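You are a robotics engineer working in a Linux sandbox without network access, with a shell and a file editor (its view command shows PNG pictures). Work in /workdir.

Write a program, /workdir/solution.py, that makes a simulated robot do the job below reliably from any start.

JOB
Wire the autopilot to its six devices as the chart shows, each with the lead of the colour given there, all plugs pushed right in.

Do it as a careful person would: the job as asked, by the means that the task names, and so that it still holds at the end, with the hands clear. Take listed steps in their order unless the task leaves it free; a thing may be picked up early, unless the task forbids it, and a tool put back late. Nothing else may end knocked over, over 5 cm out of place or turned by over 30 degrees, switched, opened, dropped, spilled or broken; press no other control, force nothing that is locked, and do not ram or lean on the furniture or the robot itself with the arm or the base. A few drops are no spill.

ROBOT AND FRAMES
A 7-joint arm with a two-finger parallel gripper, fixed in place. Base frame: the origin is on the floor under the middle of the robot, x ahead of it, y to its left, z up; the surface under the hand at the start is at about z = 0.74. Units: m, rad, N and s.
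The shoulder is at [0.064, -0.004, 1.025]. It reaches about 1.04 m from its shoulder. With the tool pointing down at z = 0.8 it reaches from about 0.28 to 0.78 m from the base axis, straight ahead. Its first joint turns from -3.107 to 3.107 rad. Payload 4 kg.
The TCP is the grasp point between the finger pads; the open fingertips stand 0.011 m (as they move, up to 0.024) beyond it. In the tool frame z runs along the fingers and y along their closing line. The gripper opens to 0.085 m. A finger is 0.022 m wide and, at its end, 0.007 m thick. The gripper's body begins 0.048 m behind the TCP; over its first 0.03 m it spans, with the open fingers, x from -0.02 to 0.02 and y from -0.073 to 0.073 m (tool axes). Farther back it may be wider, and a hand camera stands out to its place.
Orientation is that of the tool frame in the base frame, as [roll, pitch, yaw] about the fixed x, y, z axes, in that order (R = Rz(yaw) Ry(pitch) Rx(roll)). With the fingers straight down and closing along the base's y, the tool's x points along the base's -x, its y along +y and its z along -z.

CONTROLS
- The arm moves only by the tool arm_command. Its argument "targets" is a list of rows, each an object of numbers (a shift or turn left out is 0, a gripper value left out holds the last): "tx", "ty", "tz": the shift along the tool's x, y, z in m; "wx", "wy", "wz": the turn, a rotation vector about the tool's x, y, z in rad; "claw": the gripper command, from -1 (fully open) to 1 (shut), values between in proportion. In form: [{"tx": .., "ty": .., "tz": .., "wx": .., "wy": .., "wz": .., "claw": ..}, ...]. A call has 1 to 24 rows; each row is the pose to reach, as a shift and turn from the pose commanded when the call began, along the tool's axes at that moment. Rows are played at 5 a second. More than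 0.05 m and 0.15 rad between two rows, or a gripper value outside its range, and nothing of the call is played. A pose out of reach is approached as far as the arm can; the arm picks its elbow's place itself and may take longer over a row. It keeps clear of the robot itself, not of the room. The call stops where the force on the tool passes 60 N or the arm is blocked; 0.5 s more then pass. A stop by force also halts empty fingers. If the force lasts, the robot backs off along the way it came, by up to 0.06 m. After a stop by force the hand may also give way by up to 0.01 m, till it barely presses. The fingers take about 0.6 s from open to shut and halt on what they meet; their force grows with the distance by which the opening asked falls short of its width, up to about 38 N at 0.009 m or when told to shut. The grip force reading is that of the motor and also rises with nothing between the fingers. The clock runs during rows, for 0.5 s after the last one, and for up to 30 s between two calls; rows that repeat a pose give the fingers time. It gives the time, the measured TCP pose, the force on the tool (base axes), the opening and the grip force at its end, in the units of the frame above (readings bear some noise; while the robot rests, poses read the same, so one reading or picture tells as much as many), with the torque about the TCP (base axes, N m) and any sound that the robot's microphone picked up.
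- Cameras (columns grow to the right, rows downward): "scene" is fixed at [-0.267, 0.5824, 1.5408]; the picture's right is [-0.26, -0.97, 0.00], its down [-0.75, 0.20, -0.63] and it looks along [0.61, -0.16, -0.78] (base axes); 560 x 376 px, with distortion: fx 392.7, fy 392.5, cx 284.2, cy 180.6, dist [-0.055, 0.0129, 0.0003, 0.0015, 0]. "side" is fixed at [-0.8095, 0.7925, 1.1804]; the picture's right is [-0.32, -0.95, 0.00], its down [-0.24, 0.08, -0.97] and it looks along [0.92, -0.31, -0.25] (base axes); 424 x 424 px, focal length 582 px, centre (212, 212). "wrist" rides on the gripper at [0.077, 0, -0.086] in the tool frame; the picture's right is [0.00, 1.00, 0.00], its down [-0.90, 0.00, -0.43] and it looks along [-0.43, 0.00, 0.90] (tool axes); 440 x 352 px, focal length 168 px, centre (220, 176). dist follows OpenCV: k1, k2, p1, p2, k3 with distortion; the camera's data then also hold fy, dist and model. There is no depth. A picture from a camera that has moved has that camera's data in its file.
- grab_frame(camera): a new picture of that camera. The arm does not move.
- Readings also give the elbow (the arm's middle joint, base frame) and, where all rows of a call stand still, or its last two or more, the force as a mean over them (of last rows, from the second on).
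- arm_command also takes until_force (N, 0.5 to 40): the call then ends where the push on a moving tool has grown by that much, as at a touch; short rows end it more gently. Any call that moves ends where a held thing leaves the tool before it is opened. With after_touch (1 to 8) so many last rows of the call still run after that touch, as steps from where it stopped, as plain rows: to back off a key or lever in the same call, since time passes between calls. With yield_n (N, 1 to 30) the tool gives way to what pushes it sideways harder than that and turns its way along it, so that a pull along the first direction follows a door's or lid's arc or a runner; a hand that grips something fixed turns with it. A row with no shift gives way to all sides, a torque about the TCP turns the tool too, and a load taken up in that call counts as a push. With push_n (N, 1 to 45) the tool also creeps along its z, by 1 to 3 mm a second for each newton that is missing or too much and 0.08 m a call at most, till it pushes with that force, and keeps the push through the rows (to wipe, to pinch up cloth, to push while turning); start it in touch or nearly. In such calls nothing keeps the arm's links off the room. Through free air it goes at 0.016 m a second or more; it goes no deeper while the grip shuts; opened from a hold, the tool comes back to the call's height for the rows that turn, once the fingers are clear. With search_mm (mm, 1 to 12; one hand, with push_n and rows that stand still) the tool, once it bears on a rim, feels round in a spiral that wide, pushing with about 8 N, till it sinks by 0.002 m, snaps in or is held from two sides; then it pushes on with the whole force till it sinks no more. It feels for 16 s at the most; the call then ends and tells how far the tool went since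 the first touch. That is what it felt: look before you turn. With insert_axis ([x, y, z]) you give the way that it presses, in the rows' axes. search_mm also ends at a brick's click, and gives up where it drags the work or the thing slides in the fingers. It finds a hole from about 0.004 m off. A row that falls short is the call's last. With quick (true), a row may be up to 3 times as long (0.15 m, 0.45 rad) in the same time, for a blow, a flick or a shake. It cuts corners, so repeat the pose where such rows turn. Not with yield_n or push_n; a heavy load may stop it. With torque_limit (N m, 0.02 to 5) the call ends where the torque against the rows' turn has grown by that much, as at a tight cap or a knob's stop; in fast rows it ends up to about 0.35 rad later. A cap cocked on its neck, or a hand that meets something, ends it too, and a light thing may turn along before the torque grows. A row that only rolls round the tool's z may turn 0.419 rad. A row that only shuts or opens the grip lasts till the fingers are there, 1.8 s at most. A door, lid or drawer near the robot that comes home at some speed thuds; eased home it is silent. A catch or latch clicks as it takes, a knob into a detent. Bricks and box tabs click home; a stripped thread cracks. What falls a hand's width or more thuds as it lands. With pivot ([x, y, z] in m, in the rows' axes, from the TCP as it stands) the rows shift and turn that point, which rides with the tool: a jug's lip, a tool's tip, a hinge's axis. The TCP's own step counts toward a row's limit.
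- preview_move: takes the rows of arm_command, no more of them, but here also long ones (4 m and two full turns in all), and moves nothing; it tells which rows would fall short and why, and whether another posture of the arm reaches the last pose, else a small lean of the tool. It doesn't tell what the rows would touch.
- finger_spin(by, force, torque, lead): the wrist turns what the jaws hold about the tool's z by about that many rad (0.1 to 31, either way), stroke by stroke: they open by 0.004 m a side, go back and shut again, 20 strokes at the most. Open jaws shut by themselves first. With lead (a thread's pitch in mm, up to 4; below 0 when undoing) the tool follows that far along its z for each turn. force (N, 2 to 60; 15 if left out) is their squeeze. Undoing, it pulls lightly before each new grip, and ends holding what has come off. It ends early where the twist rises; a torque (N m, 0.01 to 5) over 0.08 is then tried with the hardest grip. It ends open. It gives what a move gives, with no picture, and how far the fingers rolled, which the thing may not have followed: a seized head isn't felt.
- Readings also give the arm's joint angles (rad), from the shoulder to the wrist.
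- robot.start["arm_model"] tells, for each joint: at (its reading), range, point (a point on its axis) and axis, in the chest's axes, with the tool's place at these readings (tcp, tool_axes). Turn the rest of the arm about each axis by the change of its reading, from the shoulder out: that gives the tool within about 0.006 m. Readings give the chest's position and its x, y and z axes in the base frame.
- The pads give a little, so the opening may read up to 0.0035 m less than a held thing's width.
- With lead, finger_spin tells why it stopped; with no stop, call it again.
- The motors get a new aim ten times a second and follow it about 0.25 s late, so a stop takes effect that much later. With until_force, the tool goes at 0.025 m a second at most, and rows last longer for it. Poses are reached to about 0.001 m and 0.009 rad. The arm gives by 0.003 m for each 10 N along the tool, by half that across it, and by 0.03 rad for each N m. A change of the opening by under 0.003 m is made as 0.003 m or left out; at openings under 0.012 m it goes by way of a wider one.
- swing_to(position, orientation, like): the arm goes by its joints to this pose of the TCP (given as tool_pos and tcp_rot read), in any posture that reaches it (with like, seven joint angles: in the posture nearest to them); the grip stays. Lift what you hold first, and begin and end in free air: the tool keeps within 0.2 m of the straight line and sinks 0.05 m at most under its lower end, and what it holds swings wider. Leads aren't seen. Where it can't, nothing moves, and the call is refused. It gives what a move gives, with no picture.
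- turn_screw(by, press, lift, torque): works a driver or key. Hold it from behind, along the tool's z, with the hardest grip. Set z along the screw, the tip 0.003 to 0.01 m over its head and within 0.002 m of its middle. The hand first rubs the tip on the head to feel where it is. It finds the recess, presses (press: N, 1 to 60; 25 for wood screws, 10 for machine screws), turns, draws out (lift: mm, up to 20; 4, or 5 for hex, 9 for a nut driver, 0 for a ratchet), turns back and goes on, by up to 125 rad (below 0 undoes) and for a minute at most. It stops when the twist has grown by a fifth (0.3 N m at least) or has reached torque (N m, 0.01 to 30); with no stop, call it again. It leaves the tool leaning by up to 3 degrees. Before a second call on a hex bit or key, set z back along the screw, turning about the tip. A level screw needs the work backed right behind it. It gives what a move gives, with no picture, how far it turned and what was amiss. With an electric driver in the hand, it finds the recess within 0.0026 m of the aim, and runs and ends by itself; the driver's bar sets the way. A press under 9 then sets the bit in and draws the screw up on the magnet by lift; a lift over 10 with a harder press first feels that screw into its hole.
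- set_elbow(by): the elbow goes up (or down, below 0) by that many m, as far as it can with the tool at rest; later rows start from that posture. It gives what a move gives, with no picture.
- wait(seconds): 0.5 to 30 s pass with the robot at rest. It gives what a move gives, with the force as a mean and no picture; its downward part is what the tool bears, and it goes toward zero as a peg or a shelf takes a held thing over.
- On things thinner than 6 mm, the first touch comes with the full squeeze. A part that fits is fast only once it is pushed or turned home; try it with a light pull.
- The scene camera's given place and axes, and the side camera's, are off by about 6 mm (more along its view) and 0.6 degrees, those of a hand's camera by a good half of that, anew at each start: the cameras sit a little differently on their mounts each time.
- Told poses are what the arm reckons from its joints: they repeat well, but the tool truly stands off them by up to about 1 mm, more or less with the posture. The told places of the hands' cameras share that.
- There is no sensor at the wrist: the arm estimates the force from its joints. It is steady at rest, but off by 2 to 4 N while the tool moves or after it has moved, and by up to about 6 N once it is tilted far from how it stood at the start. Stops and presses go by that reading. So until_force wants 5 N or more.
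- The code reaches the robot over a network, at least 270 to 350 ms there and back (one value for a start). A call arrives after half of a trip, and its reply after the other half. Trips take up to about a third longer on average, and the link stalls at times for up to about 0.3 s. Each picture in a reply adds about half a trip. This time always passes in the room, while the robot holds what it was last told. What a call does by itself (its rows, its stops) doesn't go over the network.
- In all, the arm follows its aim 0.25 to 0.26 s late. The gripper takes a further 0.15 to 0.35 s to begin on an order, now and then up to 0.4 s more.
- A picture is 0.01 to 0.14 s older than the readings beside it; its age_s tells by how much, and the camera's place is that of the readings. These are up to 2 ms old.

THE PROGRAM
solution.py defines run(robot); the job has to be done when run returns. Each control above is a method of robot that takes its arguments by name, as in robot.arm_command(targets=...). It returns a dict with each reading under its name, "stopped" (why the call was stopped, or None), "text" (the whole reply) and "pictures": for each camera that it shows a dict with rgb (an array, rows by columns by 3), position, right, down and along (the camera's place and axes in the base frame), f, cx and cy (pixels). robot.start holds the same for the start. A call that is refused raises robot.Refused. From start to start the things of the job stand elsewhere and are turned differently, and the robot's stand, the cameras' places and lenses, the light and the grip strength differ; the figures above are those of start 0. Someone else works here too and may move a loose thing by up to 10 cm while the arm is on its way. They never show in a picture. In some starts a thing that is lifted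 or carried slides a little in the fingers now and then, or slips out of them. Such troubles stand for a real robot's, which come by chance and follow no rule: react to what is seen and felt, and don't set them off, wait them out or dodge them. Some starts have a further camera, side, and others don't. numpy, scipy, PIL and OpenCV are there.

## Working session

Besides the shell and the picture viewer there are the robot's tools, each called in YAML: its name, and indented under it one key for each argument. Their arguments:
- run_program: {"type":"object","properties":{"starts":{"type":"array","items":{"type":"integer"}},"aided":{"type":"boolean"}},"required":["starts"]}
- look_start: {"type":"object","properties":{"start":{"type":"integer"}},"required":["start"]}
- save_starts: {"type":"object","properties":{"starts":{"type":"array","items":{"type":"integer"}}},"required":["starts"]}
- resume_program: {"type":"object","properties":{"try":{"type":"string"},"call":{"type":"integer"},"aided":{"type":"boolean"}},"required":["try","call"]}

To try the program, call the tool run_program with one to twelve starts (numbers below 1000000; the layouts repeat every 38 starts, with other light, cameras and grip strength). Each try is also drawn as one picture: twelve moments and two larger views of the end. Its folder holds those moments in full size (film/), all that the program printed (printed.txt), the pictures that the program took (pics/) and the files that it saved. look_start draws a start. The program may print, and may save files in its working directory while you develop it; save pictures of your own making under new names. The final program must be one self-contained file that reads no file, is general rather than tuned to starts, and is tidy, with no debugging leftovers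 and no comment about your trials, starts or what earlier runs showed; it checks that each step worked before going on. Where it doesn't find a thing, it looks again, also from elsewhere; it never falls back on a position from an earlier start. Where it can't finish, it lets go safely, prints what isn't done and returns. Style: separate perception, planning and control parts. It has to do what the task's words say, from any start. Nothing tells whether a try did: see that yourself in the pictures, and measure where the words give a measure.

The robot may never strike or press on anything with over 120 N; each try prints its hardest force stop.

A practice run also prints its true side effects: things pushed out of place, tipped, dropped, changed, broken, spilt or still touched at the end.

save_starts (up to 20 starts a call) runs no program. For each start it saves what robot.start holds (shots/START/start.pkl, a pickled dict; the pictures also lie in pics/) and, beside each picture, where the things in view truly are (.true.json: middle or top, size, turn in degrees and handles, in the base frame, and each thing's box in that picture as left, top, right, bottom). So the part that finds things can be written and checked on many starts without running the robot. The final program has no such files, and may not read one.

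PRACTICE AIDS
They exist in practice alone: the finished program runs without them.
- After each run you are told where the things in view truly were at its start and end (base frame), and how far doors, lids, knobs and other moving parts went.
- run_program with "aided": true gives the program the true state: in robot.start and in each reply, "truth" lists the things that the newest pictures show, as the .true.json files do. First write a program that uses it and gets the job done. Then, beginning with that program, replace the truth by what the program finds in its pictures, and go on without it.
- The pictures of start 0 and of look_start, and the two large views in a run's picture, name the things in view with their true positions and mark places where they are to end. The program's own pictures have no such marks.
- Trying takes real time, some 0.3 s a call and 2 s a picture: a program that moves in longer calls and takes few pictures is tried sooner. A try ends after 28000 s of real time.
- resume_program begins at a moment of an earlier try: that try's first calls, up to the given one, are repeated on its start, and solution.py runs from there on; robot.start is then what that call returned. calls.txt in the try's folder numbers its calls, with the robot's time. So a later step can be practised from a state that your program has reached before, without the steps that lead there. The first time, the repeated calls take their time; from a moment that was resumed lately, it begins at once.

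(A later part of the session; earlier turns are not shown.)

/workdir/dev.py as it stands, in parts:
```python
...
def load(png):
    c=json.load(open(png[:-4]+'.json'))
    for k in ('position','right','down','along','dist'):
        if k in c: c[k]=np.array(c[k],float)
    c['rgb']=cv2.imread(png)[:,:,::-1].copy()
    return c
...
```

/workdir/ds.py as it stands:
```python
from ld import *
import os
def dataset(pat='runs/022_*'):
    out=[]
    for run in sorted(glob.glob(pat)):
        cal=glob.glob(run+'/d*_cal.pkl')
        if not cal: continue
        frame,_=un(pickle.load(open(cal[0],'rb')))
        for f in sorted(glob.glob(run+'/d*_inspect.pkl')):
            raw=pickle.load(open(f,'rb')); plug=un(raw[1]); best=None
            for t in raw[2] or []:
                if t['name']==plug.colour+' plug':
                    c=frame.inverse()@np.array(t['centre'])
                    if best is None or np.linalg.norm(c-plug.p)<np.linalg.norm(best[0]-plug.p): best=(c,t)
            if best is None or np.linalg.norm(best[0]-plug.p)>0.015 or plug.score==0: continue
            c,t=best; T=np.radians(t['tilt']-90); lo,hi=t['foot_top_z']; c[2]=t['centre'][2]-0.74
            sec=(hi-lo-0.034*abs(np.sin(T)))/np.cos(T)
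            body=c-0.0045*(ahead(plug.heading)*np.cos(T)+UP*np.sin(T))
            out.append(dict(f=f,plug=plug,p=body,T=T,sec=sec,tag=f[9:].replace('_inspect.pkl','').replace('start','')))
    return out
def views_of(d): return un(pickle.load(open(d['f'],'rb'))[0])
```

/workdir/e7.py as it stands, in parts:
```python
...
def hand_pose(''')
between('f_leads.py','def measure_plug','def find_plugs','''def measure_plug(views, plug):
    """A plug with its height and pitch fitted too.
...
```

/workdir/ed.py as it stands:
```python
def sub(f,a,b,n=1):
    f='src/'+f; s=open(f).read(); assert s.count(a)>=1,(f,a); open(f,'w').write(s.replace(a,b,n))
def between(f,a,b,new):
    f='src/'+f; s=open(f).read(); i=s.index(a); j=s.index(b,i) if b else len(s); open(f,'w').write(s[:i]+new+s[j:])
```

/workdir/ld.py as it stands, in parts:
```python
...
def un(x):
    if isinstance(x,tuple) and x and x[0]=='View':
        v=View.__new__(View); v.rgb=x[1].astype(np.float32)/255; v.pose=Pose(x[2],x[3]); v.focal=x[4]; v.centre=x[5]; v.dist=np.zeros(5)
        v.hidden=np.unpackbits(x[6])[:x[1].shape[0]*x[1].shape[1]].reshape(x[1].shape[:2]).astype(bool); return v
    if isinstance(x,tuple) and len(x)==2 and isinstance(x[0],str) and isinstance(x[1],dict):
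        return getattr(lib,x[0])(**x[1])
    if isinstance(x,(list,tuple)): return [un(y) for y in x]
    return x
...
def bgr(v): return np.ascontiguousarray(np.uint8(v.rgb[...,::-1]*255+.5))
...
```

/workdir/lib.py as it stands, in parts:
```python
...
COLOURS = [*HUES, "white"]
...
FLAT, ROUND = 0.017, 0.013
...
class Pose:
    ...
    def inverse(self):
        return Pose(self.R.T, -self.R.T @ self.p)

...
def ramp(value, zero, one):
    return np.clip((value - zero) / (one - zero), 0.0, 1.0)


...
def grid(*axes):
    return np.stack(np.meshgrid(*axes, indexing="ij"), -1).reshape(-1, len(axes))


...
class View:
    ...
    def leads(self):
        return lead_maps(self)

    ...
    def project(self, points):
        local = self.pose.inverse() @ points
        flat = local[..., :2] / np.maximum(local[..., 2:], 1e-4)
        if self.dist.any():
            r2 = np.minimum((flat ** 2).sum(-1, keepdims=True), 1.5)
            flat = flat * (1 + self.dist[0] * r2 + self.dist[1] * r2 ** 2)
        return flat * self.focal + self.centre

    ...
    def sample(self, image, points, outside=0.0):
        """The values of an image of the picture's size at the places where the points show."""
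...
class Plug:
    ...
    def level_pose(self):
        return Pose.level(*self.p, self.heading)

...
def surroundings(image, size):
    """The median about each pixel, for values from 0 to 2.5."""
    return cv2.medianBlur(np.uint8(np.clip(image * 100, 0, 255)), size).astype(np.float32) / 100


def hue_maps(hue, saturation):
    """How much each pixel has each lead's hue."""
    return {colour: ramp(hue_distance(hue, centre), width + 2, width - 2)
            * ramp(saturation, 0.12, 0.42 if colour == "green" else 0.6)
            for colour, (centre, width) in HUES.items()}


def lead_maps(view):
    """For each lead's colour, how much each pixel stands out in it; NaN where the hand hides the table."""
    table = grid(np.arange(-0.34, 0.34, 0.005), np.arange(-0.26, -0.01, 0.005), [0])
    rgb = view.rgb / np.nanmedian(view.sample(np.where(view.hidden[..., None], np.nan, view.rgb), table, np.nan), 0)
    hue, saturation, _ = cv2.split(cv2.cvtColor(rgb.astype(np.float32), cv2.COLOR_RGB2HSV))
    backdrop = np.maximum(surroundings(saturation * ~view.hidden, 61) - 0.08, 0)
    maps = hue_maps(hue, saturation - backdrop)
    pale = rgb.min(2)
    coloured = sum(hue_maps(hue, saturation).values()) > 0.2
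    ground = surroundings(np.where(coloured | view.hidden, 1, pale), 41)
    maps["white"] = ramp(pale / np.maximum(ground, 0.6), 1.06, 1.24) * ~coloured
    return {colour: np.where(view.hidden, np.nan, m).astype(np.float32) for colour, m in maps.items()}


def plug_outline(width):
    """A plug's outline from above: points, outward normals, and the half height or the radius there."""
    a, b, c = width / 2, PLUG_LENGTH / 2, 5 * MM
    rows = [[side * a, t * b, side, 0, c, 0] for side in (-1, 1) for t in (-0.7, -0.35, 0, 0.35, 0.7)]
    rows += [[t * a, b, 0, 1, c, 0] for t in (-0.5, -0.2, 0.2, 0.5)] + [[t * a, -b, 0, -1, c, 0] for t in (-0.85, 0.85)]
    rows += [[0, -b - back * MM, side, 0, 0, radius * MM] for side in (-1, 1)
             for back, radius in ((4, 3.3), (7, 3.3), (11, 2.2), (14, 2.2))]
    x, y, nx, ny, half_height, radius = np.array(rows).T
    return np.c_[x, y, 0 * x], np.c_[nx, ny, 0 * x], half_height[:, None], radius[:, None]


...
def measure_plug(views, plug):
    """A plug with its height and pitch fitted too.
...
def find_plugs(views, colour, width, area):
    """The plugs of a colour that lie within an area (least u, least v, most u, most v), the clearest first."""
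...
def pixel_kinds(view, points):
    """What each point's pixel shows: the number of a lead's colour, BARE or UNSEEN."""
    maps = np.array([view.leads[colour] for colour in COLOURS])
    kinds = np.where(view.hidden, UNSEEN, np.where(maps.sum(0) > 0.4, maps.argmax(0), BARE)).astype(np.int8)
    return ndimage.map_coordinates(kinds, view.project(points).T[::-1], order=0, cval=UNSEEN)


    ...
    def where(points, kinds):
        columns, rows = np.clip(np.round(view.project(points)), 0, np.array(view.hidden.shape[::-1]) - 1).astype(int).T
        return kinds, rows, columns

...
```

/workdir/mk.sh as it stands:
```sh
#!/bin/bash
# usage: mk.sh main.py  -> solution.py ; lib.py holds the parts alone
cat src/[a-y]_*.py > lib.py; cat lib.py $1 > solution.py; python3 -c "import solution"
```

```bash
cd /workdir && cat src/k_plan.py src/m_arm.py
```

```text
# ---------------------------------------------------------------- planning

# Costs of grasps: with a lead in the way, and with the rail in the way.
HINDERED, IMPOSSIBLE = 6, 100
# A plug can be carried by its cord up to this far behind it; from farther back it is trailed.
SHORT_TAIL = 0.022


@dataclass
class Grasp:
    """Where the TCP goes, the opening on the way, how bad a choice it is, and the place along the cord if on that.

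    Only a `firm` grasp is good for pushing the plug in.
    """
    pose: Pose
    gap: float
    cost: float = 0.0
    along: float = None
    firm: bool = False

    @property
    def tips(self):
        return self.pose @ [0, 0, NARROW_TIP_Z]

    @property
    def carries_plug(self):
        return self.along is None or self.along <= SHORT_TAIL


@dataclass
class Landing:
    """Where a hanging lead's free plug is to lie, the way (+1 or -1) along u that the hand goes on, and its goal."""
    p: np.ndarray
    way: int
    socket: Socket


@functools.cache
def hand_shell(gap):
    """Points on the outside of the fingers, the hand and its camera (tool frame)."""
    heights = np.arange(0, 0.141, 0.007)
    x, y = hand_girth(heights, gap)
    shell = [np.c_[a * x, b * y, tip_depth(gap) - heights] for a in (-1, 0, 1) for b in (-1, -0.5, 0, 0.5, 1)]
    return np.concatenate(shell + [grid([0.05, 0.1], [-0.03, 0, 0.03], [-0.11, -0.065])])


def rail_clearance(points, seated=()):
    """How far the nearest of the points is from the boxes, their aerials and the plugs in them."""
    blocks = [[(-0.33, -0.002, 0), (0.33, 0.08, 0.012)], [(-0.308, 0, 0), (0.308, 0.08, 0.074)],
              [(-0.113, 0, 0), (0.113, 0.08, 0.084)], [(-0.31, 0.02, 0), (-0.19, 0.08, 0.122)],
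              [(0.12, 0.02, 0), (0.25, 0.08, 0.122)]]
    blocks += [[(s.u - s.plug_width / 2, -0.03, SOCKET_Z - 0.007), (s.u + s.plug_width / 2, 0, SOCKET_Z + 0.007)]
               for s in seated]
    low, high = np.array(blocks).transpose(1, 0, 2)[:, :, None]
    return np.maximum(low - points, points - high).max(-1).min()


def lead_clearance(pose, gap, points, headroom=np.inf):
    """How far the fingers, come down to a pose and closing, stay from the leads' points.

    What passes between them higher than `headroom` above their tips does not count.
    """
    x, y, z = (pose.inverse() @ points).T
    x, y, height = np.abs(x), np.abs(y), tip_depth(gap) - z
    apart = np.max([x - FINGER_HALF, y - gap / 2 - FINGER_THICK, 1 * MM - 2 * (height + CORD_RADIUS),
                    np.minimum(gap / 2 - y, height - headroom)], 0)
    return np.sort(np.r_[apart, [0.01] * 3])[2]


def brushes(pose, gap, points):
    """How many of the leads' points the hand would push aside on its way down to a pose."""
    x, y, z = (pose.inverse() @ points).T
    half_x, half_y = hand_girth(tip_depth(gap) - z, gap)
    return np.sum((np.abs(x) < half_x) & (np.abs(y) < half_y) & (z < tip_depth(gap)))


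def in_reach(pose, shoulder):
    """Whether the hand can be at this pose with the elbow still bent and the wrist not bent too far."""
    wrist = pose @ [0, 0, -WRIST_TO_TCP] - shoulder
    span = np.linalg.norm(wrist)
    forearm_angle = np.arccos(np.clip((span ** 2 + FOREARM ** 2 - UPPER_ARM ** 2) / (2 * span * FOREARM), -1, 1))
    return span < UPPER_ARM + FOREARM - 0.04 and np.arccos(pose.R[:, 2] @ wrist / span) - 0.7 * forearm_angle < 1.83


def tilt_to_reach(position, heading, shoulder):
    """The least forward lean of the fingers that brings the TCP within reach of this place."""
    return next((tilt for tilt in np.arange(0.1, 0.7, 0.025) if in_reach(hand_pose(position, heading, tilt), shoulder)), 0.7)


def within_turn(heading, place, shoulder, spare=0.0):
    """The nearest heading that the last joint can give the hand at a place, with an angle to spare."""
    bearing = heading_of(place - shoulder)
    return np.clip(heading, bearing - MOST_TURN + spare, bearing + MOST_TURN - spare)


def brought_in_reach(pose, shoulder):
    """The pose with the hand turned back, and the fingers leaning away from the robot, as far as it takes."""
    heading = hand_heading(pose)
    back = Pose.level(0, 0, 0, within_turn(heading, pose.p, shoulder) - heading).R
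    leans = Rotation.from_rotvec(np.arange(0, 0.7, 0.025)[:, None] * unit(np.cross(pose.p - shoulder, UP))).as_matrix()
    poses = [Pose(lean @ back @ pose.R, pose.p) for lean in leans]
    return next((leant for leant in poses if in_reach(leant, shoulder)), poses[-1])


def kept_off(position, shoulder):
    """The position, moved outward if it is too near the robot for the elbow."""
    outward = np.subtract(position, shoulder) * [1, 1, 0]
    return position + outward * max(0.255 / np.linalg.norm(outward) - 1, 0)


def fingers_at(spot, heading, tilt, floor):
    """The TCP pose with the fingertips about a spot and their lowest corner at the height `floor`."""
    pose = hand_pose([spot[0], spot[1], floor + FINGER_HALF * np.sin(abs(tilt))], heading, tilt)
    return pose.shifted(-pose.R[:, 2] * NARROW_TIP_Z)


def nearness(places, others, reach):
    """For each place, how many of the others are close to it."""
    return sum(ramp(np.linalg.norm((places - other)[..., :2], axis=-1), reach, reach / 3) for other in others)


def socket_grasp(plug, shoulder):
    """The firm grasp on a plug that sits in a socket."""
    pose = fingers_at(plug.pose @ [0, -4.5 * MM, 0], 0, tilt_to_reach(plug.p + UP * 0.02, 0, shoulder), SOCKET_Z - 5 * MM)
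    return Grasp(pose, plug.width + 7 * MM, firm=True)


def long_leg(site, grasp):
    """A level frame at a grasp, facing away from the longer part of the lead, and how far down that part hangs."""
    if grasp.along is None:
        return site.plug.level_pose, HANGING_LENGTH
    at, rest = site.cord[round(grasp.along / CORD_STEP)], CORD_LENGTH - 0.02 - grasp.along
    return at @ Pose.level(0, 0, 0, np.pi * (rest < grasp.along)), HANGING_LENGTH - 0.01 - min(grasp.along, rest)


class GraspPlanner:
    """Chooses how to take hold of a lead at a site, clear of the rail, of other leads and of grasps that failed.

    Unless the lead is known to lie `on_top`, a cord that crosses it near the grasp counts against that.
    """

    def __init__(self, site, shoulder, seated, tried, on_top):
        self.site, self.plug, self.shoulder = site, site.plug, shoulder
        self.seated, self.tried, self.on_top = seated, tried, on_top

    def _can_turn(self, heading, spare=0.0):
        return within_turn(heading, self.plug.p, self.shoulder, spare) == heading

    def _either_way(self, heading):
        return heading if self._can_turn(heading, 0.35) else wrapped(heading + np.pi)

    def _rated(self, grasp, headroom=np.inf):
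        pose, gap, along = grasp.pose, grasp.gap, grasp.along
        points = self.site.obstacles(along or 0)
        leads, rail = lead_clearance(pose, gap, points, headroom), rail_clearance(pose @ hand_shell(gap), self.seated)
        stiff = (-np.inf if grasp.carries_plug else along - FINGER_HALF, 0 if along is None else along + FINGER_HALF)
        grasp.cost += 2 * ramp(leads, 2.5 * MM, 0) + 2 * ramp(rail, 6 * MM, 2 * MM) \
            + ramp(brushes(pose, gap, points), 0, 60) + 2 * nearness(grasp.tips, self.tried, 0.012) \
            + (HINDERED - leads / MM) * (leads < 0.3 * MM) + IMPOSSIBLE * (rail < 2 * MM) \
            + (0 if self.on_top else HINDERED * self.site.burden(*stiff))
        return grasp

    def _on_body(self, shift, back, heading, tilt, floor):
        underside = self.plug.pose @ [shift, -back, -PLUG_HEIGHT / 2]
        return fingers_at(underside, heading, tilt, max(underside[2] + 1.5 * MM, floor))

    def firm(self, least_tilt):
        """The best way to take the plug by the rear of its body, with the pin standing out in front."""
        plug, grasps = self.plug, []
        unsure = 2.5 * (plug.p[2] > resting_height(plug.pitch) + 1 * MM) \
            + IMPOSSIBLE * (plug.score == 0 or not self._can_turn(plug.heading))
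        for (room, shift), (back, floor), lean in itertools.product(
                [(5.5, 0), (4, 0), (2.5, 0), (3, 1.2), (3, -1.2)], [(4.5, 0), (7, 0), (9.5, 0), (4.5, 5)], (0, 0.1, 0.2)):
            tilt = max(least_tilt + plug.pitch, 0.03) + lean
            bias = unsure + 0.25 * (5.5 - room + abs(shift)) + 0.3 * (back - 4.5) + floor * (0.1 + 1.5 * tilt) + 7 * lean
            if lean == 0 or tilt < 0.31:
                pose = self._on_body(shift * MM, back * MM, plug.heading, tilt, floor * MM)
                grasps.append(self._rated(Grasp(pose, plug.width + 2 * room * MM, bias, firm=True)))
        return min(grasps, key=lambda grasp: grasp.cost)

    def _loosely_on_body(self):
        for (room, shift), back, floor, tilt in itertools.product(
                [(3, 0), (5.5, 0), (5, 2.5), (5, -2.5), (10, 0), (10, 6), (10, -6), (18, 0)],
                (-16, -8, 0, 8, 14), (1.5, 5), (0.03, 0.25)):
            bias = 0.1 * (abs(room - 5.5) + abs(shift) + floor) + 0.004 * back ** 2 + 8 * tilt
            pose = self._on_body(shift * MM, back * MM, self._either_way(self.plug.heading), tilt, floor * MM)
            yield self._rated(Grasp(pose, self.plug.width + 2 * room * MM, bias), headroom=PLUG_HEIGHT - floor * MM)

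    def _on_cord(self):
        for (k, frame), room, turn, tilt in itertools.product(
                enumerate(self.site.cord), (6, 4, 2.5), (0, -0.3, 0.3), (0.03, 0.25)):
            along, heading = k * CORD_STEP, self._either_way(frame.vector()[5] + turn)
            gap = 2 * (CORD_RADIUS + (room + 1) * MM + FINGER_HALF * abs(turn))
            bias = 0.9 + 12 * along + 0.8 * (along > SHORT_TAIL) + 0.2 * (6 - room) + 3 * abs(turn) + 8 * tilt \
                + 60 * max(frame.p[2] - 0.008, 0)
            pose = fingers_at(frame.p, heading, tilt, max(frame.p[2] - 6 * MM, 0.5 * MM))
            yield self._rated(Grasp(pose, gap, bias, along))

    def loose(self):
        """The best way, if any, to take the plug or its cord that is good enough to move it elsewhere."""
        grasps = [*self._on_cord(), *(self._loosely_on_body() if self.plug.score else [])]
        return sorted(grasps, key=lambda grasp: grasp.cost)[:1]


def crowding(litter, spots):
    """How much of the litter is in the way of the fingers with a plug lying at each of the spots (u, v, heading)."""
    discs = placed(grid([0], [-0.028, -0.011, 0.003, 0.018], [0]), spots)
    clearance = litter.query(discs[..., :2])[0] - [0.004, 0.021, 0.021, 0.01]
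    return (1.7 * ramp(clearance, 0.004, -0.016) + 0.5 * ramp(clearance, 0.025, 0)).sum(1)


def awkwardness(places, shoulder):
    """How near each of the places is to the rail, to the table's edges or to the robot."""
    u, v = places[:, :2].T
    return 8 * (ramp(v, -0.075, -0.04) + ramp(v, -0.21, -0.26) + ramp(np.abs(u), 0.29, 0.34)
                + ramp(np.hypot(u - shoulder[0], v - shoulder[1]), 0.3, 0.25))


def most_promising_first(plugs, table, shoulder, tried, landed):
    """A lead's plugs in the order of how freely they seem to lie.

    The end that a lead has hung from is bent, and is better held again than left to land by itself.
    """
    points, colours = table
    spots = np.array([plug.spot[:3] for plug in plugs])
    cost = crowding(cKDTree(points[colours != plugs[0].colour, :2]), spots) + awkwardness(spots, shoulder) \
        + 2 * nearness(spots, tried, 0.02) + 2.5 * nearness(spots, landed[-1:], 0.18)
    return [plugs[k] for k in np.argsort(cost)]


def choose_landing(table, colour, sockets, shoulder, tried):
    """The best landing of a lead: its free plug clear of the other leads, and the cord about stretched."""
    points, colours = table
    spots = grid(np.arange(-0.3, 0.301, 0.01), np.arange(-0.24, -0.095, 0.01), [np.pi / 2, -np.pi / 2])
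    u, v, way = spots[:, 0], spots[:, 1], np.sign(spots[:, 2])
    onward = (np.where(way > 0, sockets[1].u, sockets[0].u) - u) * way
    span = np.hypot(onward, v + BOOT_END)
    cost = crowding(cKDTree(points[colours != colour, :2]), spots) + awkwardness(spots, shoulder) \
        + 8 * ramp(span, 0.28, 0.36) + 4 * ramp(span, 0.25, 0.12) + 8 * ramp(onward, 0.15, -0.02) + ramp(v, -0.16, -0.1) \
        + 2 * ramp(np.hypot(u - shoulder[0], v - shoulder[1]), 0.5, 0.65) + nearness(spots, tried, 0.04)
    best = cost.argmin()
    log('  landing', spots[best] * [1e3, 1e3, 1], round(cost[best], 1))  # DBG
    return Landing(np.array([u[best], v[best], 0]), way[best], sockets[int(way[best] > 0)])


def laying_path(landing, length):
    """Frames for a lead's upper end: over the landing, as the free plug meets the table, and on till that lies."""
    steps = [(0, 1 + 0.044 / length), (0, 0.97), (0.2, 0.9), (0.37, 0.78), (0.52, 0.57)]
    heading = -1.4 * landing.way
    above = landing.p + HANGING_LAG * ahead(heading)
    return [Pose.level(*above + np.array([landing.way * along, 0, up]) * length, heading) for along, up in steps]


def stretching_path(socket):
    """Frames for the free plug of a lead that is in a socket: its cord nearly taut, more than taut, and lying."""
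    boot = Pose.level(socket.u, -PLUG_LENGTH / 2 - BOOT_END, SOCKET_Z, 1.83 * np.sign(socket.u))
    slack, taut = (boot @ Pose.from_vector([0, 0, 0, 0.3, 0, 0]) @ Pose.level(0, CORD_LENGTH + more, 0, 0)
                   for more in (-0.005, 0.042))
    return slack, taut, boot @ Pose.level(0, CORD_LENGTH - 0.04, 0.012 - SOCKET_Z, 0)


class PlacePlanner:
    """Chooses where a plug can lie clear of the leads on the table, within its cord's reach of its other end."""

    def __init__(self, plug, litter, other_end, shoulder, tried):
        self.plug, self.litter = plug, cKDTree(litter[:, :2])
        self.other_end, self.shoulder, self.tried = other_end, shoulder, tried

    def _place_cost(self, places, tether):
        slack = tether - np.linalg.norm(places[:, :2] - self.other_end[:2], axis=1)
        return awkwardness(places, self.shoulder) + 8 * ramp(slack, 0, -0.06)

    def _spot_cost(self, spots):
        return crowding(self.litter, spots) + self._place_cost(spots, CORD_LENGTH - 0.07) \
            + 2 * nearness(spots, [self.plug.p, *self.tried], 0.04)

    def spot(self, near, offset=0.0):
        """A level frame to lay the plug down in, not far from a place; the hand heads off from it by `offset`."""
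        headings = np.clip(self.plug.heading, -1.2, 1.2) * np.array([1, 0.5, 0])
        headings = within_turn(headings + offset, near, self.shoulder, 0.3) - offset
        spots = grid(near[0] + np.arange(-0.15, 0.151, 0.01), np.arange(-0.25, -0.05, 0.01), headings)
        cost = self._spot_cost(spots) + 12 * np.linalg.norm(spots[:, :2] - near[:2], axis=1) \
            + 0.3 * np.abs(spots[:, 2]) + 0.4 * np.abs(spots[:, 2] - self.plug.heading)
        u, v, heading = spots[cost.argmin()]
        return Pose.level(u, v, PLUG_HEIGHT / 2, heading)

    def pull(self, grasp):
        """The level shift of a grasp on the cord that trails the plug to a free place."""
        shifts = grid(*[np.arange(-0.15, 0.151, 0.01)] * 2, [0])
        ends, tail = grasp.tips + shifts, grasp.along + BOOT_END
        du, dv, _ = (self.plug.p - ends).T
        span = np.hypot(du, dv) + 1e-6
        spots = np.c_[ends[:, :2] + np.c_[du, dv] * np.minimum(tail / span, 1)[:, None], np.arctan2(-du, dv)]
        cost = 0.5 * self._spot_cost(spots) + self._place_cost(ends, CORD_LENGTH - 0.04 - grasp.along) \
            + 8 * ramp(span - tail, 0.04, 0) + 12 * np.linalg.norm(shifts, axis=1) + 0.5 * np.abs(spots[:, 2])
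        return shifts[cost.argmin()]


def final_loop(sockets):
    """Points (u, v) along the loop that a lead makes once it joins its two sockets."""
    left, right = (socket.u for socket in sockets)
    depth = np.sqrt(max(CORD_LENGTH ** 2 - (1.15 * (right - left)) ** 2, 0)) / 2
    return np.c_[np.linspace(left, right, 60), -0.03 - depth * (1 - np.linspace(-1, 1, 60) ** 2)]


def next_lead(wiring, loose, trouble):
    """The lead to begin with, so that finished loops come to lie on few of the plugs still loose."""
    def covers(first, later):
        loop = final_loop(wiring[first])
        return sum(ramp(np.linalg.norm(loop - plug.p[:2], axis=1).min(), 0.035, 0.012) for plug in loose[later])

    cost = {pair: covers(*pair) for pair in itertools.permutations(loose, 2)}
    return min(itertools.permutations(loose),
               key=lambda order: trouble[order[0]] + sum(cost[pair] for pair in itertools.combinations(order, 2)))[0]


# ---------------------------------------------------------------- control: the arm

class Arm:
    """Moves the hand between poses given in `frame` and keeps track of the pose last commanded."""

    # Wrist flipped and elbow out to the left: the last joint can then turn the hand either way.
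    WORK_POSTURE = np.array([0.81, 0.51, 1.4, 1.34, 2.55, -1.51, 0.5])
    WORK_SWIVEL = 0.75

    def __init__(self, robot):
        self.robot = robot
        self.frame = Pose(np.eye(3), np.zeros(3))
        self.camera_offset = Pose(np.eye(3), np.zeros(3))
        self.heard = ""
        self._side, self._shut = 0, False
        self._bias = np.zeros(3)
        self._take(robot.start)
        self._aim = self._measured

    @property
    def pose(self):
        return self.frame.inverse() @ self._measured.shifted(self._bias)

    @property
    def aim(self):
        return self.frame.inverse() @ self._aim.shifted(self._bias)

    @property
    def shoulder(self):
        return self.frame.inverse() @ np.add(self.robot.start["chest position"],
                                             self.robot.start["arm_model"]["point"][1])

    @property
    def force(self):
        return self.frame.R.T @ self.reply["wrist_force"]

    @property
    def gap(self):
        return self.reply["finger_gap"]

    @property
    def holding(self):
        return self._shut and self.gap > 0.6 * MM

    @property
    def joints(self):
        return np.array(self.reply["joint angles"])

    def _take(self, reply):
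        self.reply = reply
        self._measured = Pose(Rotation.from_euler("xyz", reply["tcp_rot"]).as_matrix(), np.array(reply["tool_pos"]))
        self._listen(reply)

    def _listen(self, reply):
        self.heard += "".join(line for line in reply["text"].splitlines() if line.startswith("heard"))
        if 'heard' in reply['text']: log('  ~', [l for l in reply['text'].splitlines() if 'heard' in l], 'wrist' in reply.get('pictures', {}))  # DBG

    def look(self):
        """A picture from the hand. Its camera's place also tells where the hand is among the things seen."""
        reply = self.robot.grab_frame(camera="wrist")
        self.last = reply  # DBG
        self._listen(reply)
        view = View(reply["pictures"]["wrist"])
        self._bias = (view.pose @ CAMERA_MOUNT.inverse()).p - self._measured.p
        view.pose = self.frame.inverse() @ view.pose @ self.camera_offset
        view.hidden = hand_mask(view.moved_to(CAMERA_MOUNT @ self.camera_offset), self.gap)
        return view

    def _tool_at(self, joints):
        start = self.robot.start
        model = start["arm_model"]
        tool = Pose(np.array(model["tool_axes"]).T, np.array(model["tcp"]))
        for point, axis, turn in list(zip(model["point"], model["axis"], joints - model["at"]))[::-1]:
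            R = Rotation.from_rotvec(np.array(axis) * turn).as_matrix()
            tool = Pose(R, point - R @ point) @ tool
        return Pose(np.array(start["chest axes"]).T, np.array(start["chest position"])) @ tool

    def _swing(self, joints):
        tool = self._tool_at(joints)
        try:
            self._take(self.robot.swing_to(position=tool.p.tolist(), like=joints.tolist(),
                                           orientation=Rotation.from_matrix(tool.R).as_euler("xyz").tolist()))
        except self.robot.Refused:
            return False
        log('swung', joints, self.joints)  # DBG
        self._aim = self._measured
        return True

    def take_work_posture(self):
        """Swings to the work posture high over the table, in parts where the whole way is refused.

        The elbow goes out to the right, away from the mast on the stand, unless the rail is on that side.
        """
        self.move(self.aim.shifted(UP * max(0.0, 0.36 - self.aim.p[2])))
        x, y, _ = -self.frame.R @ self.shoulder
        bearing = np.arctan2(y, x)
        side = 1 if bearing < -0.5 else -1
        goal = self.WORK_POSTURE * np.resize([side, 1], 7) + np.eye(7)[0] * bearing
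        for _ in range(10):
            if not any(self._swing(self.joints + share * (goal - self.joints)) for share in (1, 0.7, 0.58, 0.35, 0.2)):
                log('refused', self.joints)  # DBG
                self._take(self.robot.set_elbow(by=-0.04))
            if np.abs(goal - self.joints).max() < 0.6:
                self._side = side
                return
        raise Unfinished("the arm cannot take its work posture")

    @property
    def in_work_posture(self):
        _, lean, twist, _, roll, bend, _ = self.joints
        return lean > 0 and twist * self._side > 0 and roll * self._side > 0 and bend < -0.3

    def _elbow_swivel(self):
        """How far the elbow is turned from the top of its circle to its side, and half that circle's height."""
        wrist, elbow = self.pose @ [0, 0, -WRIST_TO_TCP], self.frame.inverse() @ self.reply["elbow"]
        left = unit(np.cross(UP, wrist - self.shoulder))
        up = unit(np.cross(wrist - self.shoulder, left))
        aside, above = np.array([left * self._side, up]) @ (elbow - self.shoulder)
        return np.arctan2(aside, above), np.hypot(aside, above) * up[2]

    def mind_elbow(self):
        """Brings the elbow back to its place in the work posture, from which the arm lets it stray."""
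        swivel, rise = self._elbow_swivel()
        if self._side and swivel > 0 and abs(swivel - self.WORK_SWIVEL) > 0.3:
            self._take(self.robot.set_elbow(by=float(rise * (np.cos(self.WORK_SWIVEL) - np.cos(swivel)))))
            log('  elbow', round(swivel, 2), round(self._elbow_swivel()[0], 2), self.joints)  # DBG

    def _path(self, goals, step, turn):
        """Poses along the straight lines through the goals, no farther apart than a step and a turn."""
        path = [self.aim]
        for goal in goals:
            begin = path[-1]
            way = (begin.inverse() @ goal).vector()
            count = int(np.ceil(max(np.linalg.norm(way[:3]) / step, np.linalg.norm(way[3:]) / turn, 1e-6)))
            path += [begin @ Pose.from_vector(way * k / count) for k in range(1, count + 1)]
        return path[1:]

    def move(self, *goals, gap=None, step=0.04, settle=1, pressing=False, **options):
        """Goes through the goals in straight lines. True if it arrived, as far as a `pressing` arm that gives can."""
        leeway = 0.04 if pressing else 0.004
        path = self._path(goals, step, 0.13) + [goals[-1]] * settle
        while path:
            part, path = (path, []) if len(path) <= 24 else (path[:20], path[20:])
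            shifts = [(self.aim.inverse() @ pose).vector() for pose in part]
            rows = [dict(zip(("tx", "ty", "tz", "wx", "wy", "wz"), shift.tolist())) for shift in shifts]
            if gap is not None:
                rows[0]["claw"] = float(np.clip(1 - 2 * gap / 0.085, -1, 1))
                self._shut = gap == 0
            self._take(self.robot.arm_command(targets=rows, **options))
            self._aim = self._aim @ Pose.from_vector(shifts[-1])
            if not self.reply["stopped"] and not self._near_aim(leeway):
                log('  lag', (self._aim.inverse() @ self._measured).vector() * 1e3, self.joints)  # DBG
                self._take(self.robot.arm_command(targets=[{}] * 3))
            if self.reply["stopped"] or not self._near_aim(leeway):
                log('  stop', self.reply['stopped'], (self._aim.inverse() @ self._measured).vector() * 1e3, self.joints)  # DBG
                self._aim = self._measured
                return False
        if not pressing:
            self._aim = self._aim @ Pose.from_vector(0.3 * (self._aim.inverse() @ self._measured).vector())
        return True

    def _near_aim(self, leeway):
        error = (self._aim.inverse() @ self._measured).vector()
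        return np.linalg.norm(error[:3]) < leeway and np.linalg.norm(error[3:]) < 8 * leeway

    def roam(self, *goals, gap=None):
        """Goes briskly through goals in free air. True if it arrived."""
        for pose in self._path(goals, 1.0, 0.7):
            if not self.move(pose, gap=gap):
                return False
            self.mind_elbow()
        return True

    @property
    def strained(self):
        return np.linalg.norm(self.force) > PULL_LIMIT + 1

    def ease(self, *goals):
        """Goes through the goals slowly and bit by bit. False, with the hand a bit back, if anything holds it."""
        for pose in self._path(goals, 0.04, 0.5):
            before = self.aim
            if not self.move(pose, step=0.02, settle=0, until_force=PULL_LIMIT) or self.strained:
                log('  held back', self.pose.p * 1e3, self.force)  # DBG
                self.move(before, pressing=True)
                return False
            self.mind_elbow()
        return True

    def set_gap(self, gap):
        self.move(self.aim, gap=gap, settle=2, pressing=True)
```

```bash
cd /workdir && cat dbg.py ld.py t47.py lg.py; ls runs | tail -30
```

```text
import pickle  # DBG
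np.set_printoptions(precision=2, suppress=True, linewidth=200, legacy='1.25')  # DBG
_N = [0]  # DBG
def log(*a, quiet=False):  # DBG
    with open('log.txt', 'a') as f: print(*a, file=f)  # DBG
def _plain(x):  # DBG
    if isinstance(x, View): return ('View', np.uint8(x.rgb * 255 + .5), x.pose.R, x.pose.p, x.focal, x.centre, np.packbits(x.hidden))  # DBG
    if isinstance(x, (Pose, Plug, Socket)): return (type(x).__name__, dict(x.__dict__))  # DBG
    if isinstance(x, (list, tuple)): return [_plain(y) for y in x]  # DBG
    return x  # DBG
def dump(name, x):  # DBG
    _N[0] += 1; pickle.dump(_plain(x), open(f'd{_N[0]:03d}_{name}.pkl', 'wb')); log(f'      [d{_N[0]:03d}_{name}]')  # DBG
def true_plug(arm, plug):  # DBG
    best = None  # DBG
    for t in arm.last.get('truth') or []:  # DBG
        if 'plug' in t['name']:  # DBG
            p = plug.level_pose.inverse() @ (arm.frame.inverse() @ np.array(t['centre'])) - [0, 0.0045, 0]  # DBG
            if best is None or np.linalg.norm(p) < np.linalg.norm(best[0]): best = (p, t)  # DBG
    return f"TRUE {np.round(best[0] * 1e3, 1)} T{best[1]['tilt'] - 90} y{np.degrees(wrapped(np.radians(best[1]['yaw']) - arm.frame.vector()[5] - plug.heading)):.0f}" if best and np.linalg.norm(best[0]) < 0.03 else ''  # DBG
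import lib, pickle, glob, sys
from lib import *
from mont import mont
np.set_printoptions(precision=2,suppress=True,linewidth=190,legacy='1.25')
def un(x):
    if isinstance(x,tuple) and x and x[0]=='View':
        v=View.__new__(View); v.rgb=x[1].astype(np.float32)/255; v.pose=Pose(x[2],x[3]); v.focal=x[4]; v.centre=x[5]; v.dist=np.zeros(5)
        v.hidden=np.unpackbits(x[6])[:x[1].shape[0]*x[1].shape[1]].reshape(x[1].shape[:2]).astype(bool); return v
    if isinstance(x,tuple) and len(x)==2 and isinstance(x[0],str) and isinstance(x[1],dict):
        return getattr(lib,x[0])(**x[1])
    if isinstance(x,(list,tuple)): return [un(y) for y in x]
    return x
def load(run,n):
    f=glob.glob(f'runs/{run}/d{n:03d}_*.pkl')[0] if isinstance(n,int) else n
    return un(pickle.load(open(f,'rb')))
def bgr(v): return np.ascontiguousarray(np.uint8(v.rgb[...,::-1]*255+.5))
BGR=dict(red=(0,0,255),orange=(0,140,255),yellow=(0,230,230),green=(0,170,0),blue=(255,60,0),white=(255,255,255))
def topview(points,colours,mid,reach=0.085,S=2800,plug=None,extra=None):
    n=int(2*reach*S); im=np.full((n,n,3),70,np.uint8)
    px=lambda p:(int((p[0]-mid[0]+reach)*S),int((mid[1]+reach-p[1])*S))
    for p,c in sorted(zip(points,colours),key=lambda t:t[0][2]):
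        cv2.circle(im,px(p),2,BGR[c],-1)
        if p[2]>0.012: cv2.circle(im,px(p),1,(255,0,255),-1)
    if plug is not None:
        cs=plug.pose@np.array([[a*plug.width/2,b*PLUG_LENGTH/2,0] for a,b in((1,1),(1,-1),(-1,-1),(-1,1))])
        cv2.polylines(im,[np.int32([px(c) for c in cs])],True,(0,0,0),1)
    if extra is not None:
        for p in extra: cv2.circle(im,px(p),1,(0,0,0),-1)
    return im
from ds import *
ims=[]
for run,n in [('026_start25',62),('026_start25',68),('026_start2',69)]:
    views,plug,_=load(run,n)
    ims+=[bgr(views[1])[40:260,60:380], cv2.cvtColor(np.uint8(np.nan_to_num(views[1].leads['white'],nan=.3)*255),cv2.COLOR_GRAY2BGR)[40:260,60:380]]
    u,v,_=plug.p
    print(run,n,[(p.p*1e3,round(p.heading,2),round(p.score,2)) for p in find_plugs(views,'white',ROUND,(u-.06,v-.06,u+.06,v+.06))])
for run,n in [('026_start20',55),('026_start20',60),('026_start20',65),('026_start20',70),('026_start24',int(sys.argv[1])),('026_start24',int(sys.argv[2]))]:
    views,plug,_=load(run,n); ims.append(bgr(views[1])[40:260,60:380])
cv2.imwrite('v/a.png',np.vstack([np.hstack(ims[k:k+4]) for k in range(0,len(ims),4)]))
import sys,re,glob
# usage: lg.py RUN|NNN [all|f|codes] [t0 t1]
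runs=[sys.argv[1]] if '_' in sys.argv[1] else [r[5:] for r in sorted(glob.glob(f'runs/{sys.argv[1]}_*'))]
mode=sys.argv[2] if len(sys.argv)>2 else ''
lo=float(sys.argv[3]) if len(sys.argv)>3 else 0
hi=float(sys.argv[4]) if len(sys.argv)>4 else 1e9
def nums(l): return [float(x) for x in re.findall(r'-?\d+\.?\d*(?:e[-+]?\d+)?',l)]
def v(x,d=0): return ','.join(f'{a:.{d}f}' for a in x)
for run in runs:
    t=open(f'runs/{run}/log.txt').read(); B=t.split('== ')[1:]; codes=''; rows=[]
    for b in B:
        L=b.splitlines(); ok='relaxed' in b; h=L[0].split()
        out=[f"{h[0]} {h[1]}{'AB'[h[2]=='1']}"]
        tries=b.count('   push 6 ')
        code=('U' if 'unplug' in b else '.' if tries==1 else str(tries)) if ok else 'S' if '! stretch' in b else 'I' if '   push' in b else 'C' if 'carried' in b else 'B' if 'put back' in b else 'r' if '  over' in b else 't' if 'touched' in b else 'a' if '  to [' in b else 'p' if '  pull' in b else 'u' if 'unplug' in b else 'e' if '  gap 0.0\n' in b else 'g' if '  gap' in b else 'R' if 'cannot reach' in b else 'm' if 'again' in b else 'x'
        codes+=code; last=None
        for l in L[1:]:
            s=l.strip(); n=nums(s); T=s[s.index('TRUE'):] if 'TRUE' in s else ''
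            if T: k=nums(T); T=f' true({v(k[:3])} T{k[3]:.0f} y{k[4]:.0f})'
            if '_inspect]' in s: out.append(f'#{int(s[2:5])}')
            elif s.startswith('inspect'): out.append(f'{v(n[:3])} h{n[3]:.1f}'+(f' p{n[4]*57.3:.0f}' if abs(n[4])>.02 else '')+(f' s{n[5]:.2f}' if n[5]<.6 else '')+(T if T and (code!='.' or abs(k[4])>9) else ''))
            elif s.startswith('landing'): out.append(f'L({v(n[:2])} {"><"[n[2]<0]} c{n[3]:.1f}'+(f' tw{n[4]}' if len(n)>4 and n[4] else '')+')')
            elif s.startswith('grasp'): out.append(f'f{n[0]:.1f}'+(f' b{n[1]:.1f}' if n[1] else ''))
            elif s.startswith('take'):
                if 'firm' not in s or n[-1]>=3: out.append(s[5:])
            elif s.startswith('again'):
                if code=='m': out.append(f'again {v(n[:2])} s{n[-1]}')
            elif s.startswith('gap'):
                if not ok: out.append(f'gap{n[0]*1e3:.1f}')
            elif s.startswith('to ['): out.append(f'to {v(n[:2])} h{n[2]/1e3:.1f}')
            elif s.startswith('pull'): out.append(f'pull {v(n[:2])}')
            elif s.startswith('push'):
                if code!='.': out.append(('| ' if n[0]==6 else '')+f'{n[2]:.1f}/{-n[5]:.0f}')
            elif s.startswith('before'):
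                if code!='.': out.append('before'+T)
            elif s.startswith('carried'):
                if 'False' in s or code=='C': out.append(f'carried {s.split()[1]} gap{n[-1]*1e3:.1f}')
            elif s.startswith('stop'): out.append('F' if 'as was asked' in s else 'STOP:'+s[5:65])
            elif s.startswith('held back'): out.append(f'HELD {v(n[:3])} F{v(n[3:6])}')
            elif s.startswith('touched'): out.append(f'touched {n[2]:.0f}')
            elif s.startswith('~'):
                if s.count('snap')!=1 or 'pop' in s or 'thud' in s: out.append(s[10:].replace("']",'').replace(' False',''))
            elif s.startswith(('!','cannot','posture','lag','put back','unplug','press','refused')): out.append(s[:64] if 'stretch' in s else s[:36])
            elif 'follow' in s: out.append('follow')
        special=any(o.startswith(('!','HELD','lag','STOP','posture')) or 'pop' in o or 'thud' in o for o in out)
        if lo<=float(h[0][:-1])<=hi and (mode=='all' or (mode=='f' and (code!='.' or special)) or (mode not in('','all','f') and (code in mode or (special and '!' in mode)))): rows.append(' '.join(out)+(' OK' if ok else ''))
    print(run,codes,B[-1].split()[0] if B else '',open(f'runs/{run}/printed.txt').read().strip()[-90:].replace('\n',' '))
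    for r in rows: print('  ',r)
022_start33
022_start36
022_start4
022_start9
023_start1
023_start11
023_start13
023_start14
023_start2
023_start24
023_start3
023_start36
023_start5
023_start6
023_start7
023_start8
024_start2
025_start2
026_start11
026_start15
026_start16
026_start18
026_start19
026_start2
026_start20
026_start21
026_start23
026_start24
026_start25
026_start29
```

```bash
cd /workdir && cat ds.py; cat > t48.py <<'E'
from ds import *
ims=[]
for run,n in [('026_start25',62),('026_start25',68)]:
    views,plug,_=load(run,n)
    ims+=[bgr(v)[0:270] for v in views]+[cv2.cvtColor(np.uint8(np.nan_to_num(v.leads['white'],nan=.3)*255),cv2.COLOR_GRAY2BGR)[0:270] for v in views]
    print(plug)
    for v in views:
        t=grid(np.arange(-0.34, 0.34, 0.005), np.arange(-0.26, -0.01, 0.005), [0])
        print(np.nanmedian(v.sample(np.where(v.hidden[..., None], np.nan, v.rgb), t, np.nan), 0), v.sample(v.rgb,plug.p[None]), v.project(plug.p))
cv2.imwrite('v/a.png',np.vstack([np.hstack(ims[k:k+3]) for k in range(0,len(ims),3)]))
E
python3 t48.py; python3 lg.py 026_start25 f
```

```text
from ld import *
import os
def dataset(pat='runs/022_*'):
    out=[]
    for run in sorted(glob.glob(pat)):
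        cal=glob.glob(run+'/d*_cal.pkl')
        if not cal: continue
        frame,_=un(pickle.load(open(cal[0],'rb')))
        for f in sorted(glob.glob(run+'/d*_inspect.pkl')):
            raw=pickle.load(open(f,'rb')); plug=un(raw[1]); best=None
            for t in raw[2] or []:
                if t['name']==plug.colour+' plug':
                    c=frame.inverse()@np.array(t['centre'])
                    if best is None or np.linalg.norm(c-plug.p)<np.linalg.norm(best[0]-plug.p): best=(c,t)
            if best is None or np.linalg.norm(best[0]-plug.p)>0.015 or plug.score==0: continue
            c,t=best; T=np.radians(t['tilt']-90); lo,hi=t['foot_top_z']; c[2]=t['centre'][2]-0.74
            sec=(hi-lo-0.034*abs(np.sin(T)))/np.cos(T)
            body=c-0.0045*(ahead(plug.heading)*np.cos(T)+UP*np.sin(T))
            out.append(dict(f=f,plug=plug,p=body,T=T,sec=sec,tag=f[9:].replace('_inspect.pkl','').replace('start','')))
    return out
def views_of(d): return un(pickle.load(open(d['f'],'rb'))[0])
Plug(colour='white', p=array([-0.17, -0.2 ,  0.01]), heading=1.1035597330310987, width=0.013, score=0.0, pitch=0.0)
[0.9  0.8  0.67] [[1.   1.   0.96]] [329.84 130.35]
[0.77 0.68 0.57] [[0.48 0.42 0.34]] [230.36 188.86]
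[0.82 0.74 0.61] [[0.71 0.64 0.55]] [135.31 131.04]
Plug(colour='white', p=array([-0.15, -0.2 ,  0.01]), heading=1.152177695429236, width=0.013, score=0.0, pitch=0.0)
[0.9  0.81 0.67] [[1.   1.   0.96]] [330.67 130.4 ]
[0.79 0.7  0.58] [[0.93 0.81 0.68]] [230.61 189.72]
[0.8  0.71 0.59] [[1.   0.99 0.85]] [135.77 131.23]
026_start25 ...a5....r.a.r.xxxxU. 1613s attempts 21
   337s yellowB #16 -215,-179,6 h1.5 true(1,1,-1 T0 y-179) f3.4 body-0 1.0 gap17.2 to -185,-210 h1.2
   395s yellowB #19 -192,-211,10 h1.6 true(2,1,-2 T-9 y177) f2.5 before true(-0,1,-3 T-6 y-180) | -1.2/14 -1.2/21 | -1.3/12 -1.2/21 | -1.1/11 -1.0/23 | 0.1/9 0.2/20 | 1.0/8 2.3/14 7.2/28 OK
   849s orangeA L(0,-200 > c0.0) #39 -66,-84,6 h1.1 true(1,0,0 T-2 y178) f25.6 b1.0 #40 -93,-97,6 h1.5 true(1,-0,0 T0 y-156) f25.9 b1.0 cord65 2.7 gap3.2
   1060s orangeB #46 92,-196,6 h-2.6 true(0,-1,1 T0 y0) f100.0 b0.2 body-0 0.4 gap13.2 to 132,-200 h-1.4
   1182s whiteA L(20,-210 < c0.0) #53 -234,-70,6 h0.6 true(0,1,-1 T0 y1) f11.5 #54 -200,-47,7 h0.6 s0.57 true(2,2,-1 T0 y-2) f18.5 b1.0 body-0 1.7 gap13.2
   1404s whiteB #62 -166,-197,6 h1.1 s0.00 true(4,-16,1 T0 y5) f100.0 firm 100.0
   1429s whiteB #65 -31,-100,6 h2.5 s0.00 f217.5 b1.0 firm 217.5
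   1454s whiteB #68 -151,-201,6 h1.1 s0.00 true(1,-1,1 T0 y2) f100.0 firm 100.0
   1479s whiteB #71 -38,-112,6 h2.7 s0.00 f213.0 b1.0 firm 213.0
   1506s whiteB L(-190,-210 > c0.1)  pop unplug [-1.33 -1.63 -1.  ] 0.0132 before true(-1,2,-1 T-1 y-180) | 3.3/6 5.9/9 8.5/29 OK
```

View /workdir/v/a.png

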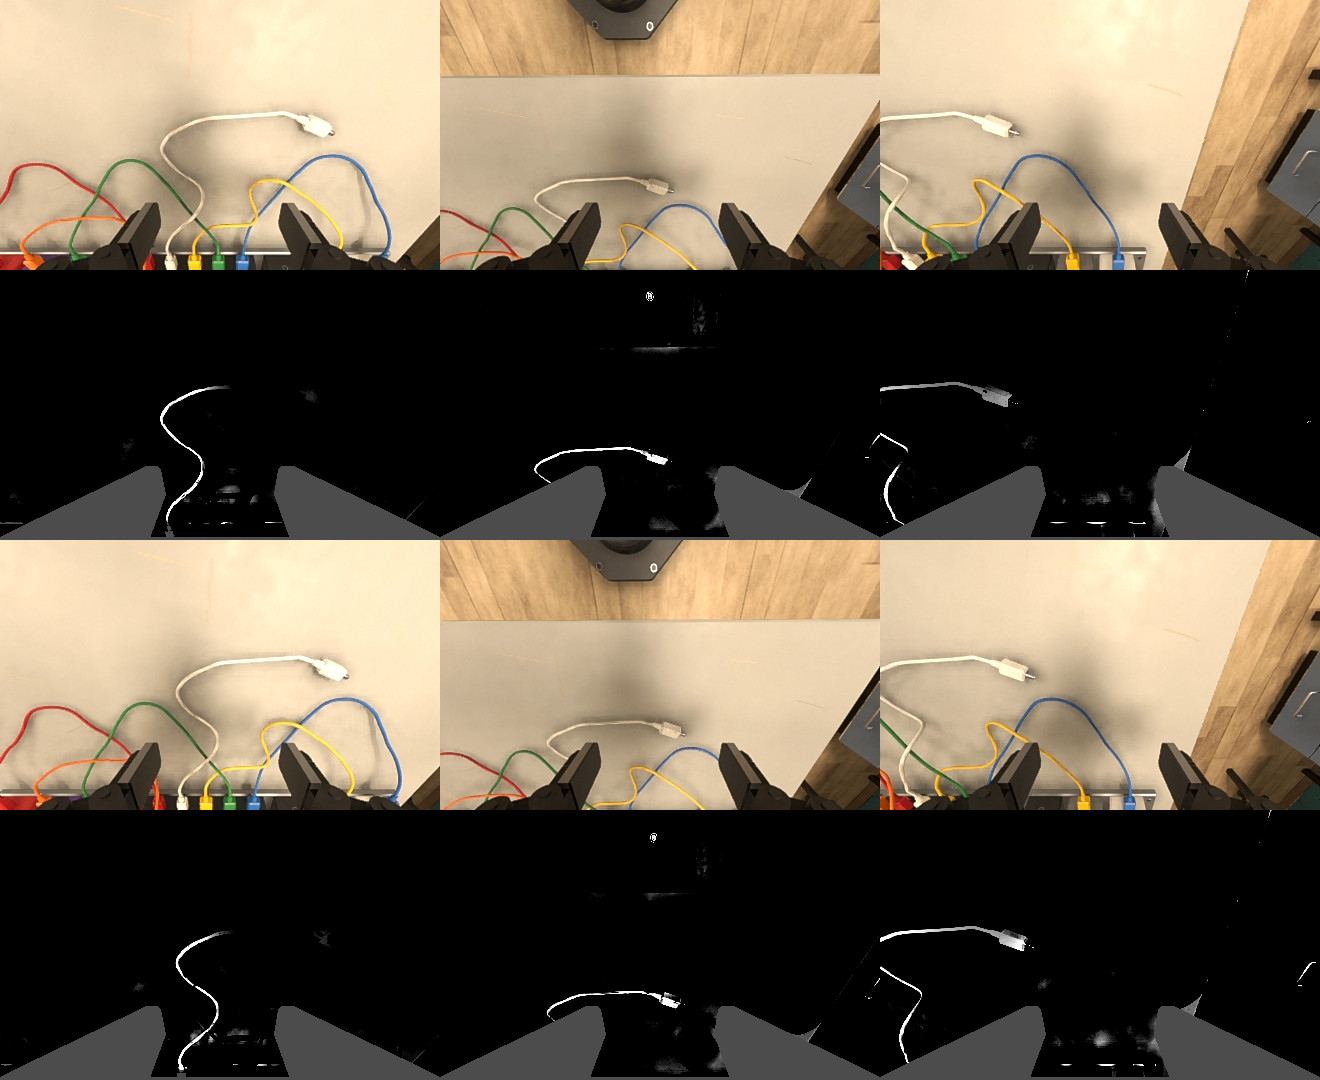

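```bash
cd /workdir && cp lib.py lib_old.py && python3 - <<'E'
from ed import *
between('f_leads.py','def lead_maps(view):','def plug_outline','''def lead_maps(view):
    """For each lead's colour, how much each pixel stands out in it; NaN where the hand or the glare hides that."""
    table = grid(np.arange(-0.34, 0.34, 0.005), np.arange(-0.26, -0.01, 0.005), [0])
    gain = 1 / np.nanmedian(view.sample(np.where(view.hidden[..., None], np.nan, view.rgb), table, np.nan), 0)
    rgb = view.rgb * gain
    rgb += ramp(view.rgb, 0.96, 0.99) * (rgb.max(2, keepdims=True) - rgb)
    hue, saturation, _ = cv2.split(cv2.cvtColor(rgb.astype(np.float32), cv2.COLOR_RGB2HSV))
    backdrop = np.maximum(surroundings(saturation * ~view.hidden, 61) - 0.08, 0)
    maps = hue_maps(hue, saturation - backdrop)
    pale = rgb.min(2)
    coloured = sum(hue_maps(hue, saturation).values()) > 0.2
    ground = np.maximum(surroundings(np.where(coloured | view.hidden, 1, pale), 41), 0.6)
    maps["white"] = np.where(gain.max() / ground > 1.16, ramp(pale / ground, 1.06, 1.24) * ~coloured, np.nan)
    return {colour: np.where(view.hidden, np.nan, m).astype(np.float32) for colour, m in maps.items()}


''')
sub('f_leads.py','maps = np.array([view.leads[colour] for colour in COLOURS])','maps = np.nan_to_num([view.leads[colour] for colour in COLOURS])')
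E
./mk.sh dbg.py; python3 t48.py | head -3
cat > t49.py <<'E'
from ds import *
import lib_old, collections
res=[]
for run in sorted(glob.glob('runs/02[236]_*')):
    cal=glob.glob(run+'/d*_cal.pkl')
    if not cal: continue
    frame,_=un(pickle.load(open(cal[0],'rb')))
    for f in sorted(glob.glob(run+'/d*_inspect.pkl')):
        raw=pickle.load(open(f,'rb')); plug=un(raw[1])
        if plug.colour!='white': continue
        cs=[frame.inverse()@np.array(t['centre']) for t in raw[2] or [] if t['name']=='white plug']
        cs=[c for c in cs if np.linalg.norm(c-plug.p)<0.04 and c[2]<0.03]
        if not cs: continue
        c=min(cs,key=lambda c:np.linalg.norm(c-plug.p)); row=[]
        for fn in (lib_old.lead_maps,lib.lead_maps):
            views=un(raw[0])
            for v in views: v.__dict__['leads']=fn(v)
            near=[p for p in find_plugs(views,'white',ROUND,(c[0]-.06,c[1]-.06,c[0]+.06,min(c[1]+.06,-.004))) if np.linalg.norm(p.p-c)<0.012]
            if near:
                p=measure_plug(views,near[0]); row+=[p.score,*(p.level_pose.inverse()@c-[0,.0045,0])[:2]*1e3,p.pitch]
            else: row+=[0,0,0,0]
        nan=[np.isnan(v.sample(v.leads['white'],c[None],0))[0] for v in views]
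        res.append(row)
        if abs(row[0]-row[4])>0.08 or min(row[0],row[4])<0.5: print(f[5:],np.array(row),sum(nan))
r=np.array(res); print(len(r),r.mean(0),r.std(0))
E
python3 t49.py
```

```text
Plug(colour='white', p=array([-0.17, -0.2 ,  0.01]), heading=1.1035597330310987, width=0.013, score=0.0, pitch=0.0)
[0.9  0.8  0.67] [[1.   1.   0.96]] [329.84 130.35]
[0.77 0.68 0.57] [[0.48 0.42 0.34]] [230.36 188.86]
023_start6/d040_inspect.pkl [ 0.41  1.74  0.83 -0.04  0.41  1.73  0.86 -0.03] 0
023_start6/d050_inspect.pkl [0 0 0 0 0 0 0 0] 0
026_start2/d072_inspect.pkl [ 0.39 -0.98 -5.3   0.47  0.39 -0.98 -5.29  0.47] 0
026_start25/d053_inspect.pkl [ 0.65  0.03  1.27 -0.    0.73  0.03  1.24 -0.  ] 0
026_start25/d057_inspect.pkl [ 0.54 -0.82 -0.13 -0.    0.76 -0.75 -0.09  0.  ] 0
026_start25/d062_inspect.pkl [ 0.    0.    0.    0.    0.67  1.13 -0.49 -0.  ] 0
026_start25/d068_inspect.pkl [ 0.    0.    0.    0.    0.71  0.68 -0.31 -0.  ] 0
026_start25/d077_inspect.pkl [ 0.57  0.88 -0.75 -0.08  0.69  0.85 -0.65 -0.03] 0
87 [ 0.65  0.06  0.07 -0.01  0.67  0.08  0.07 -0.01] [0.14 1.28 1.31 0.08 0.1  1.29 1.33 0.08]
```

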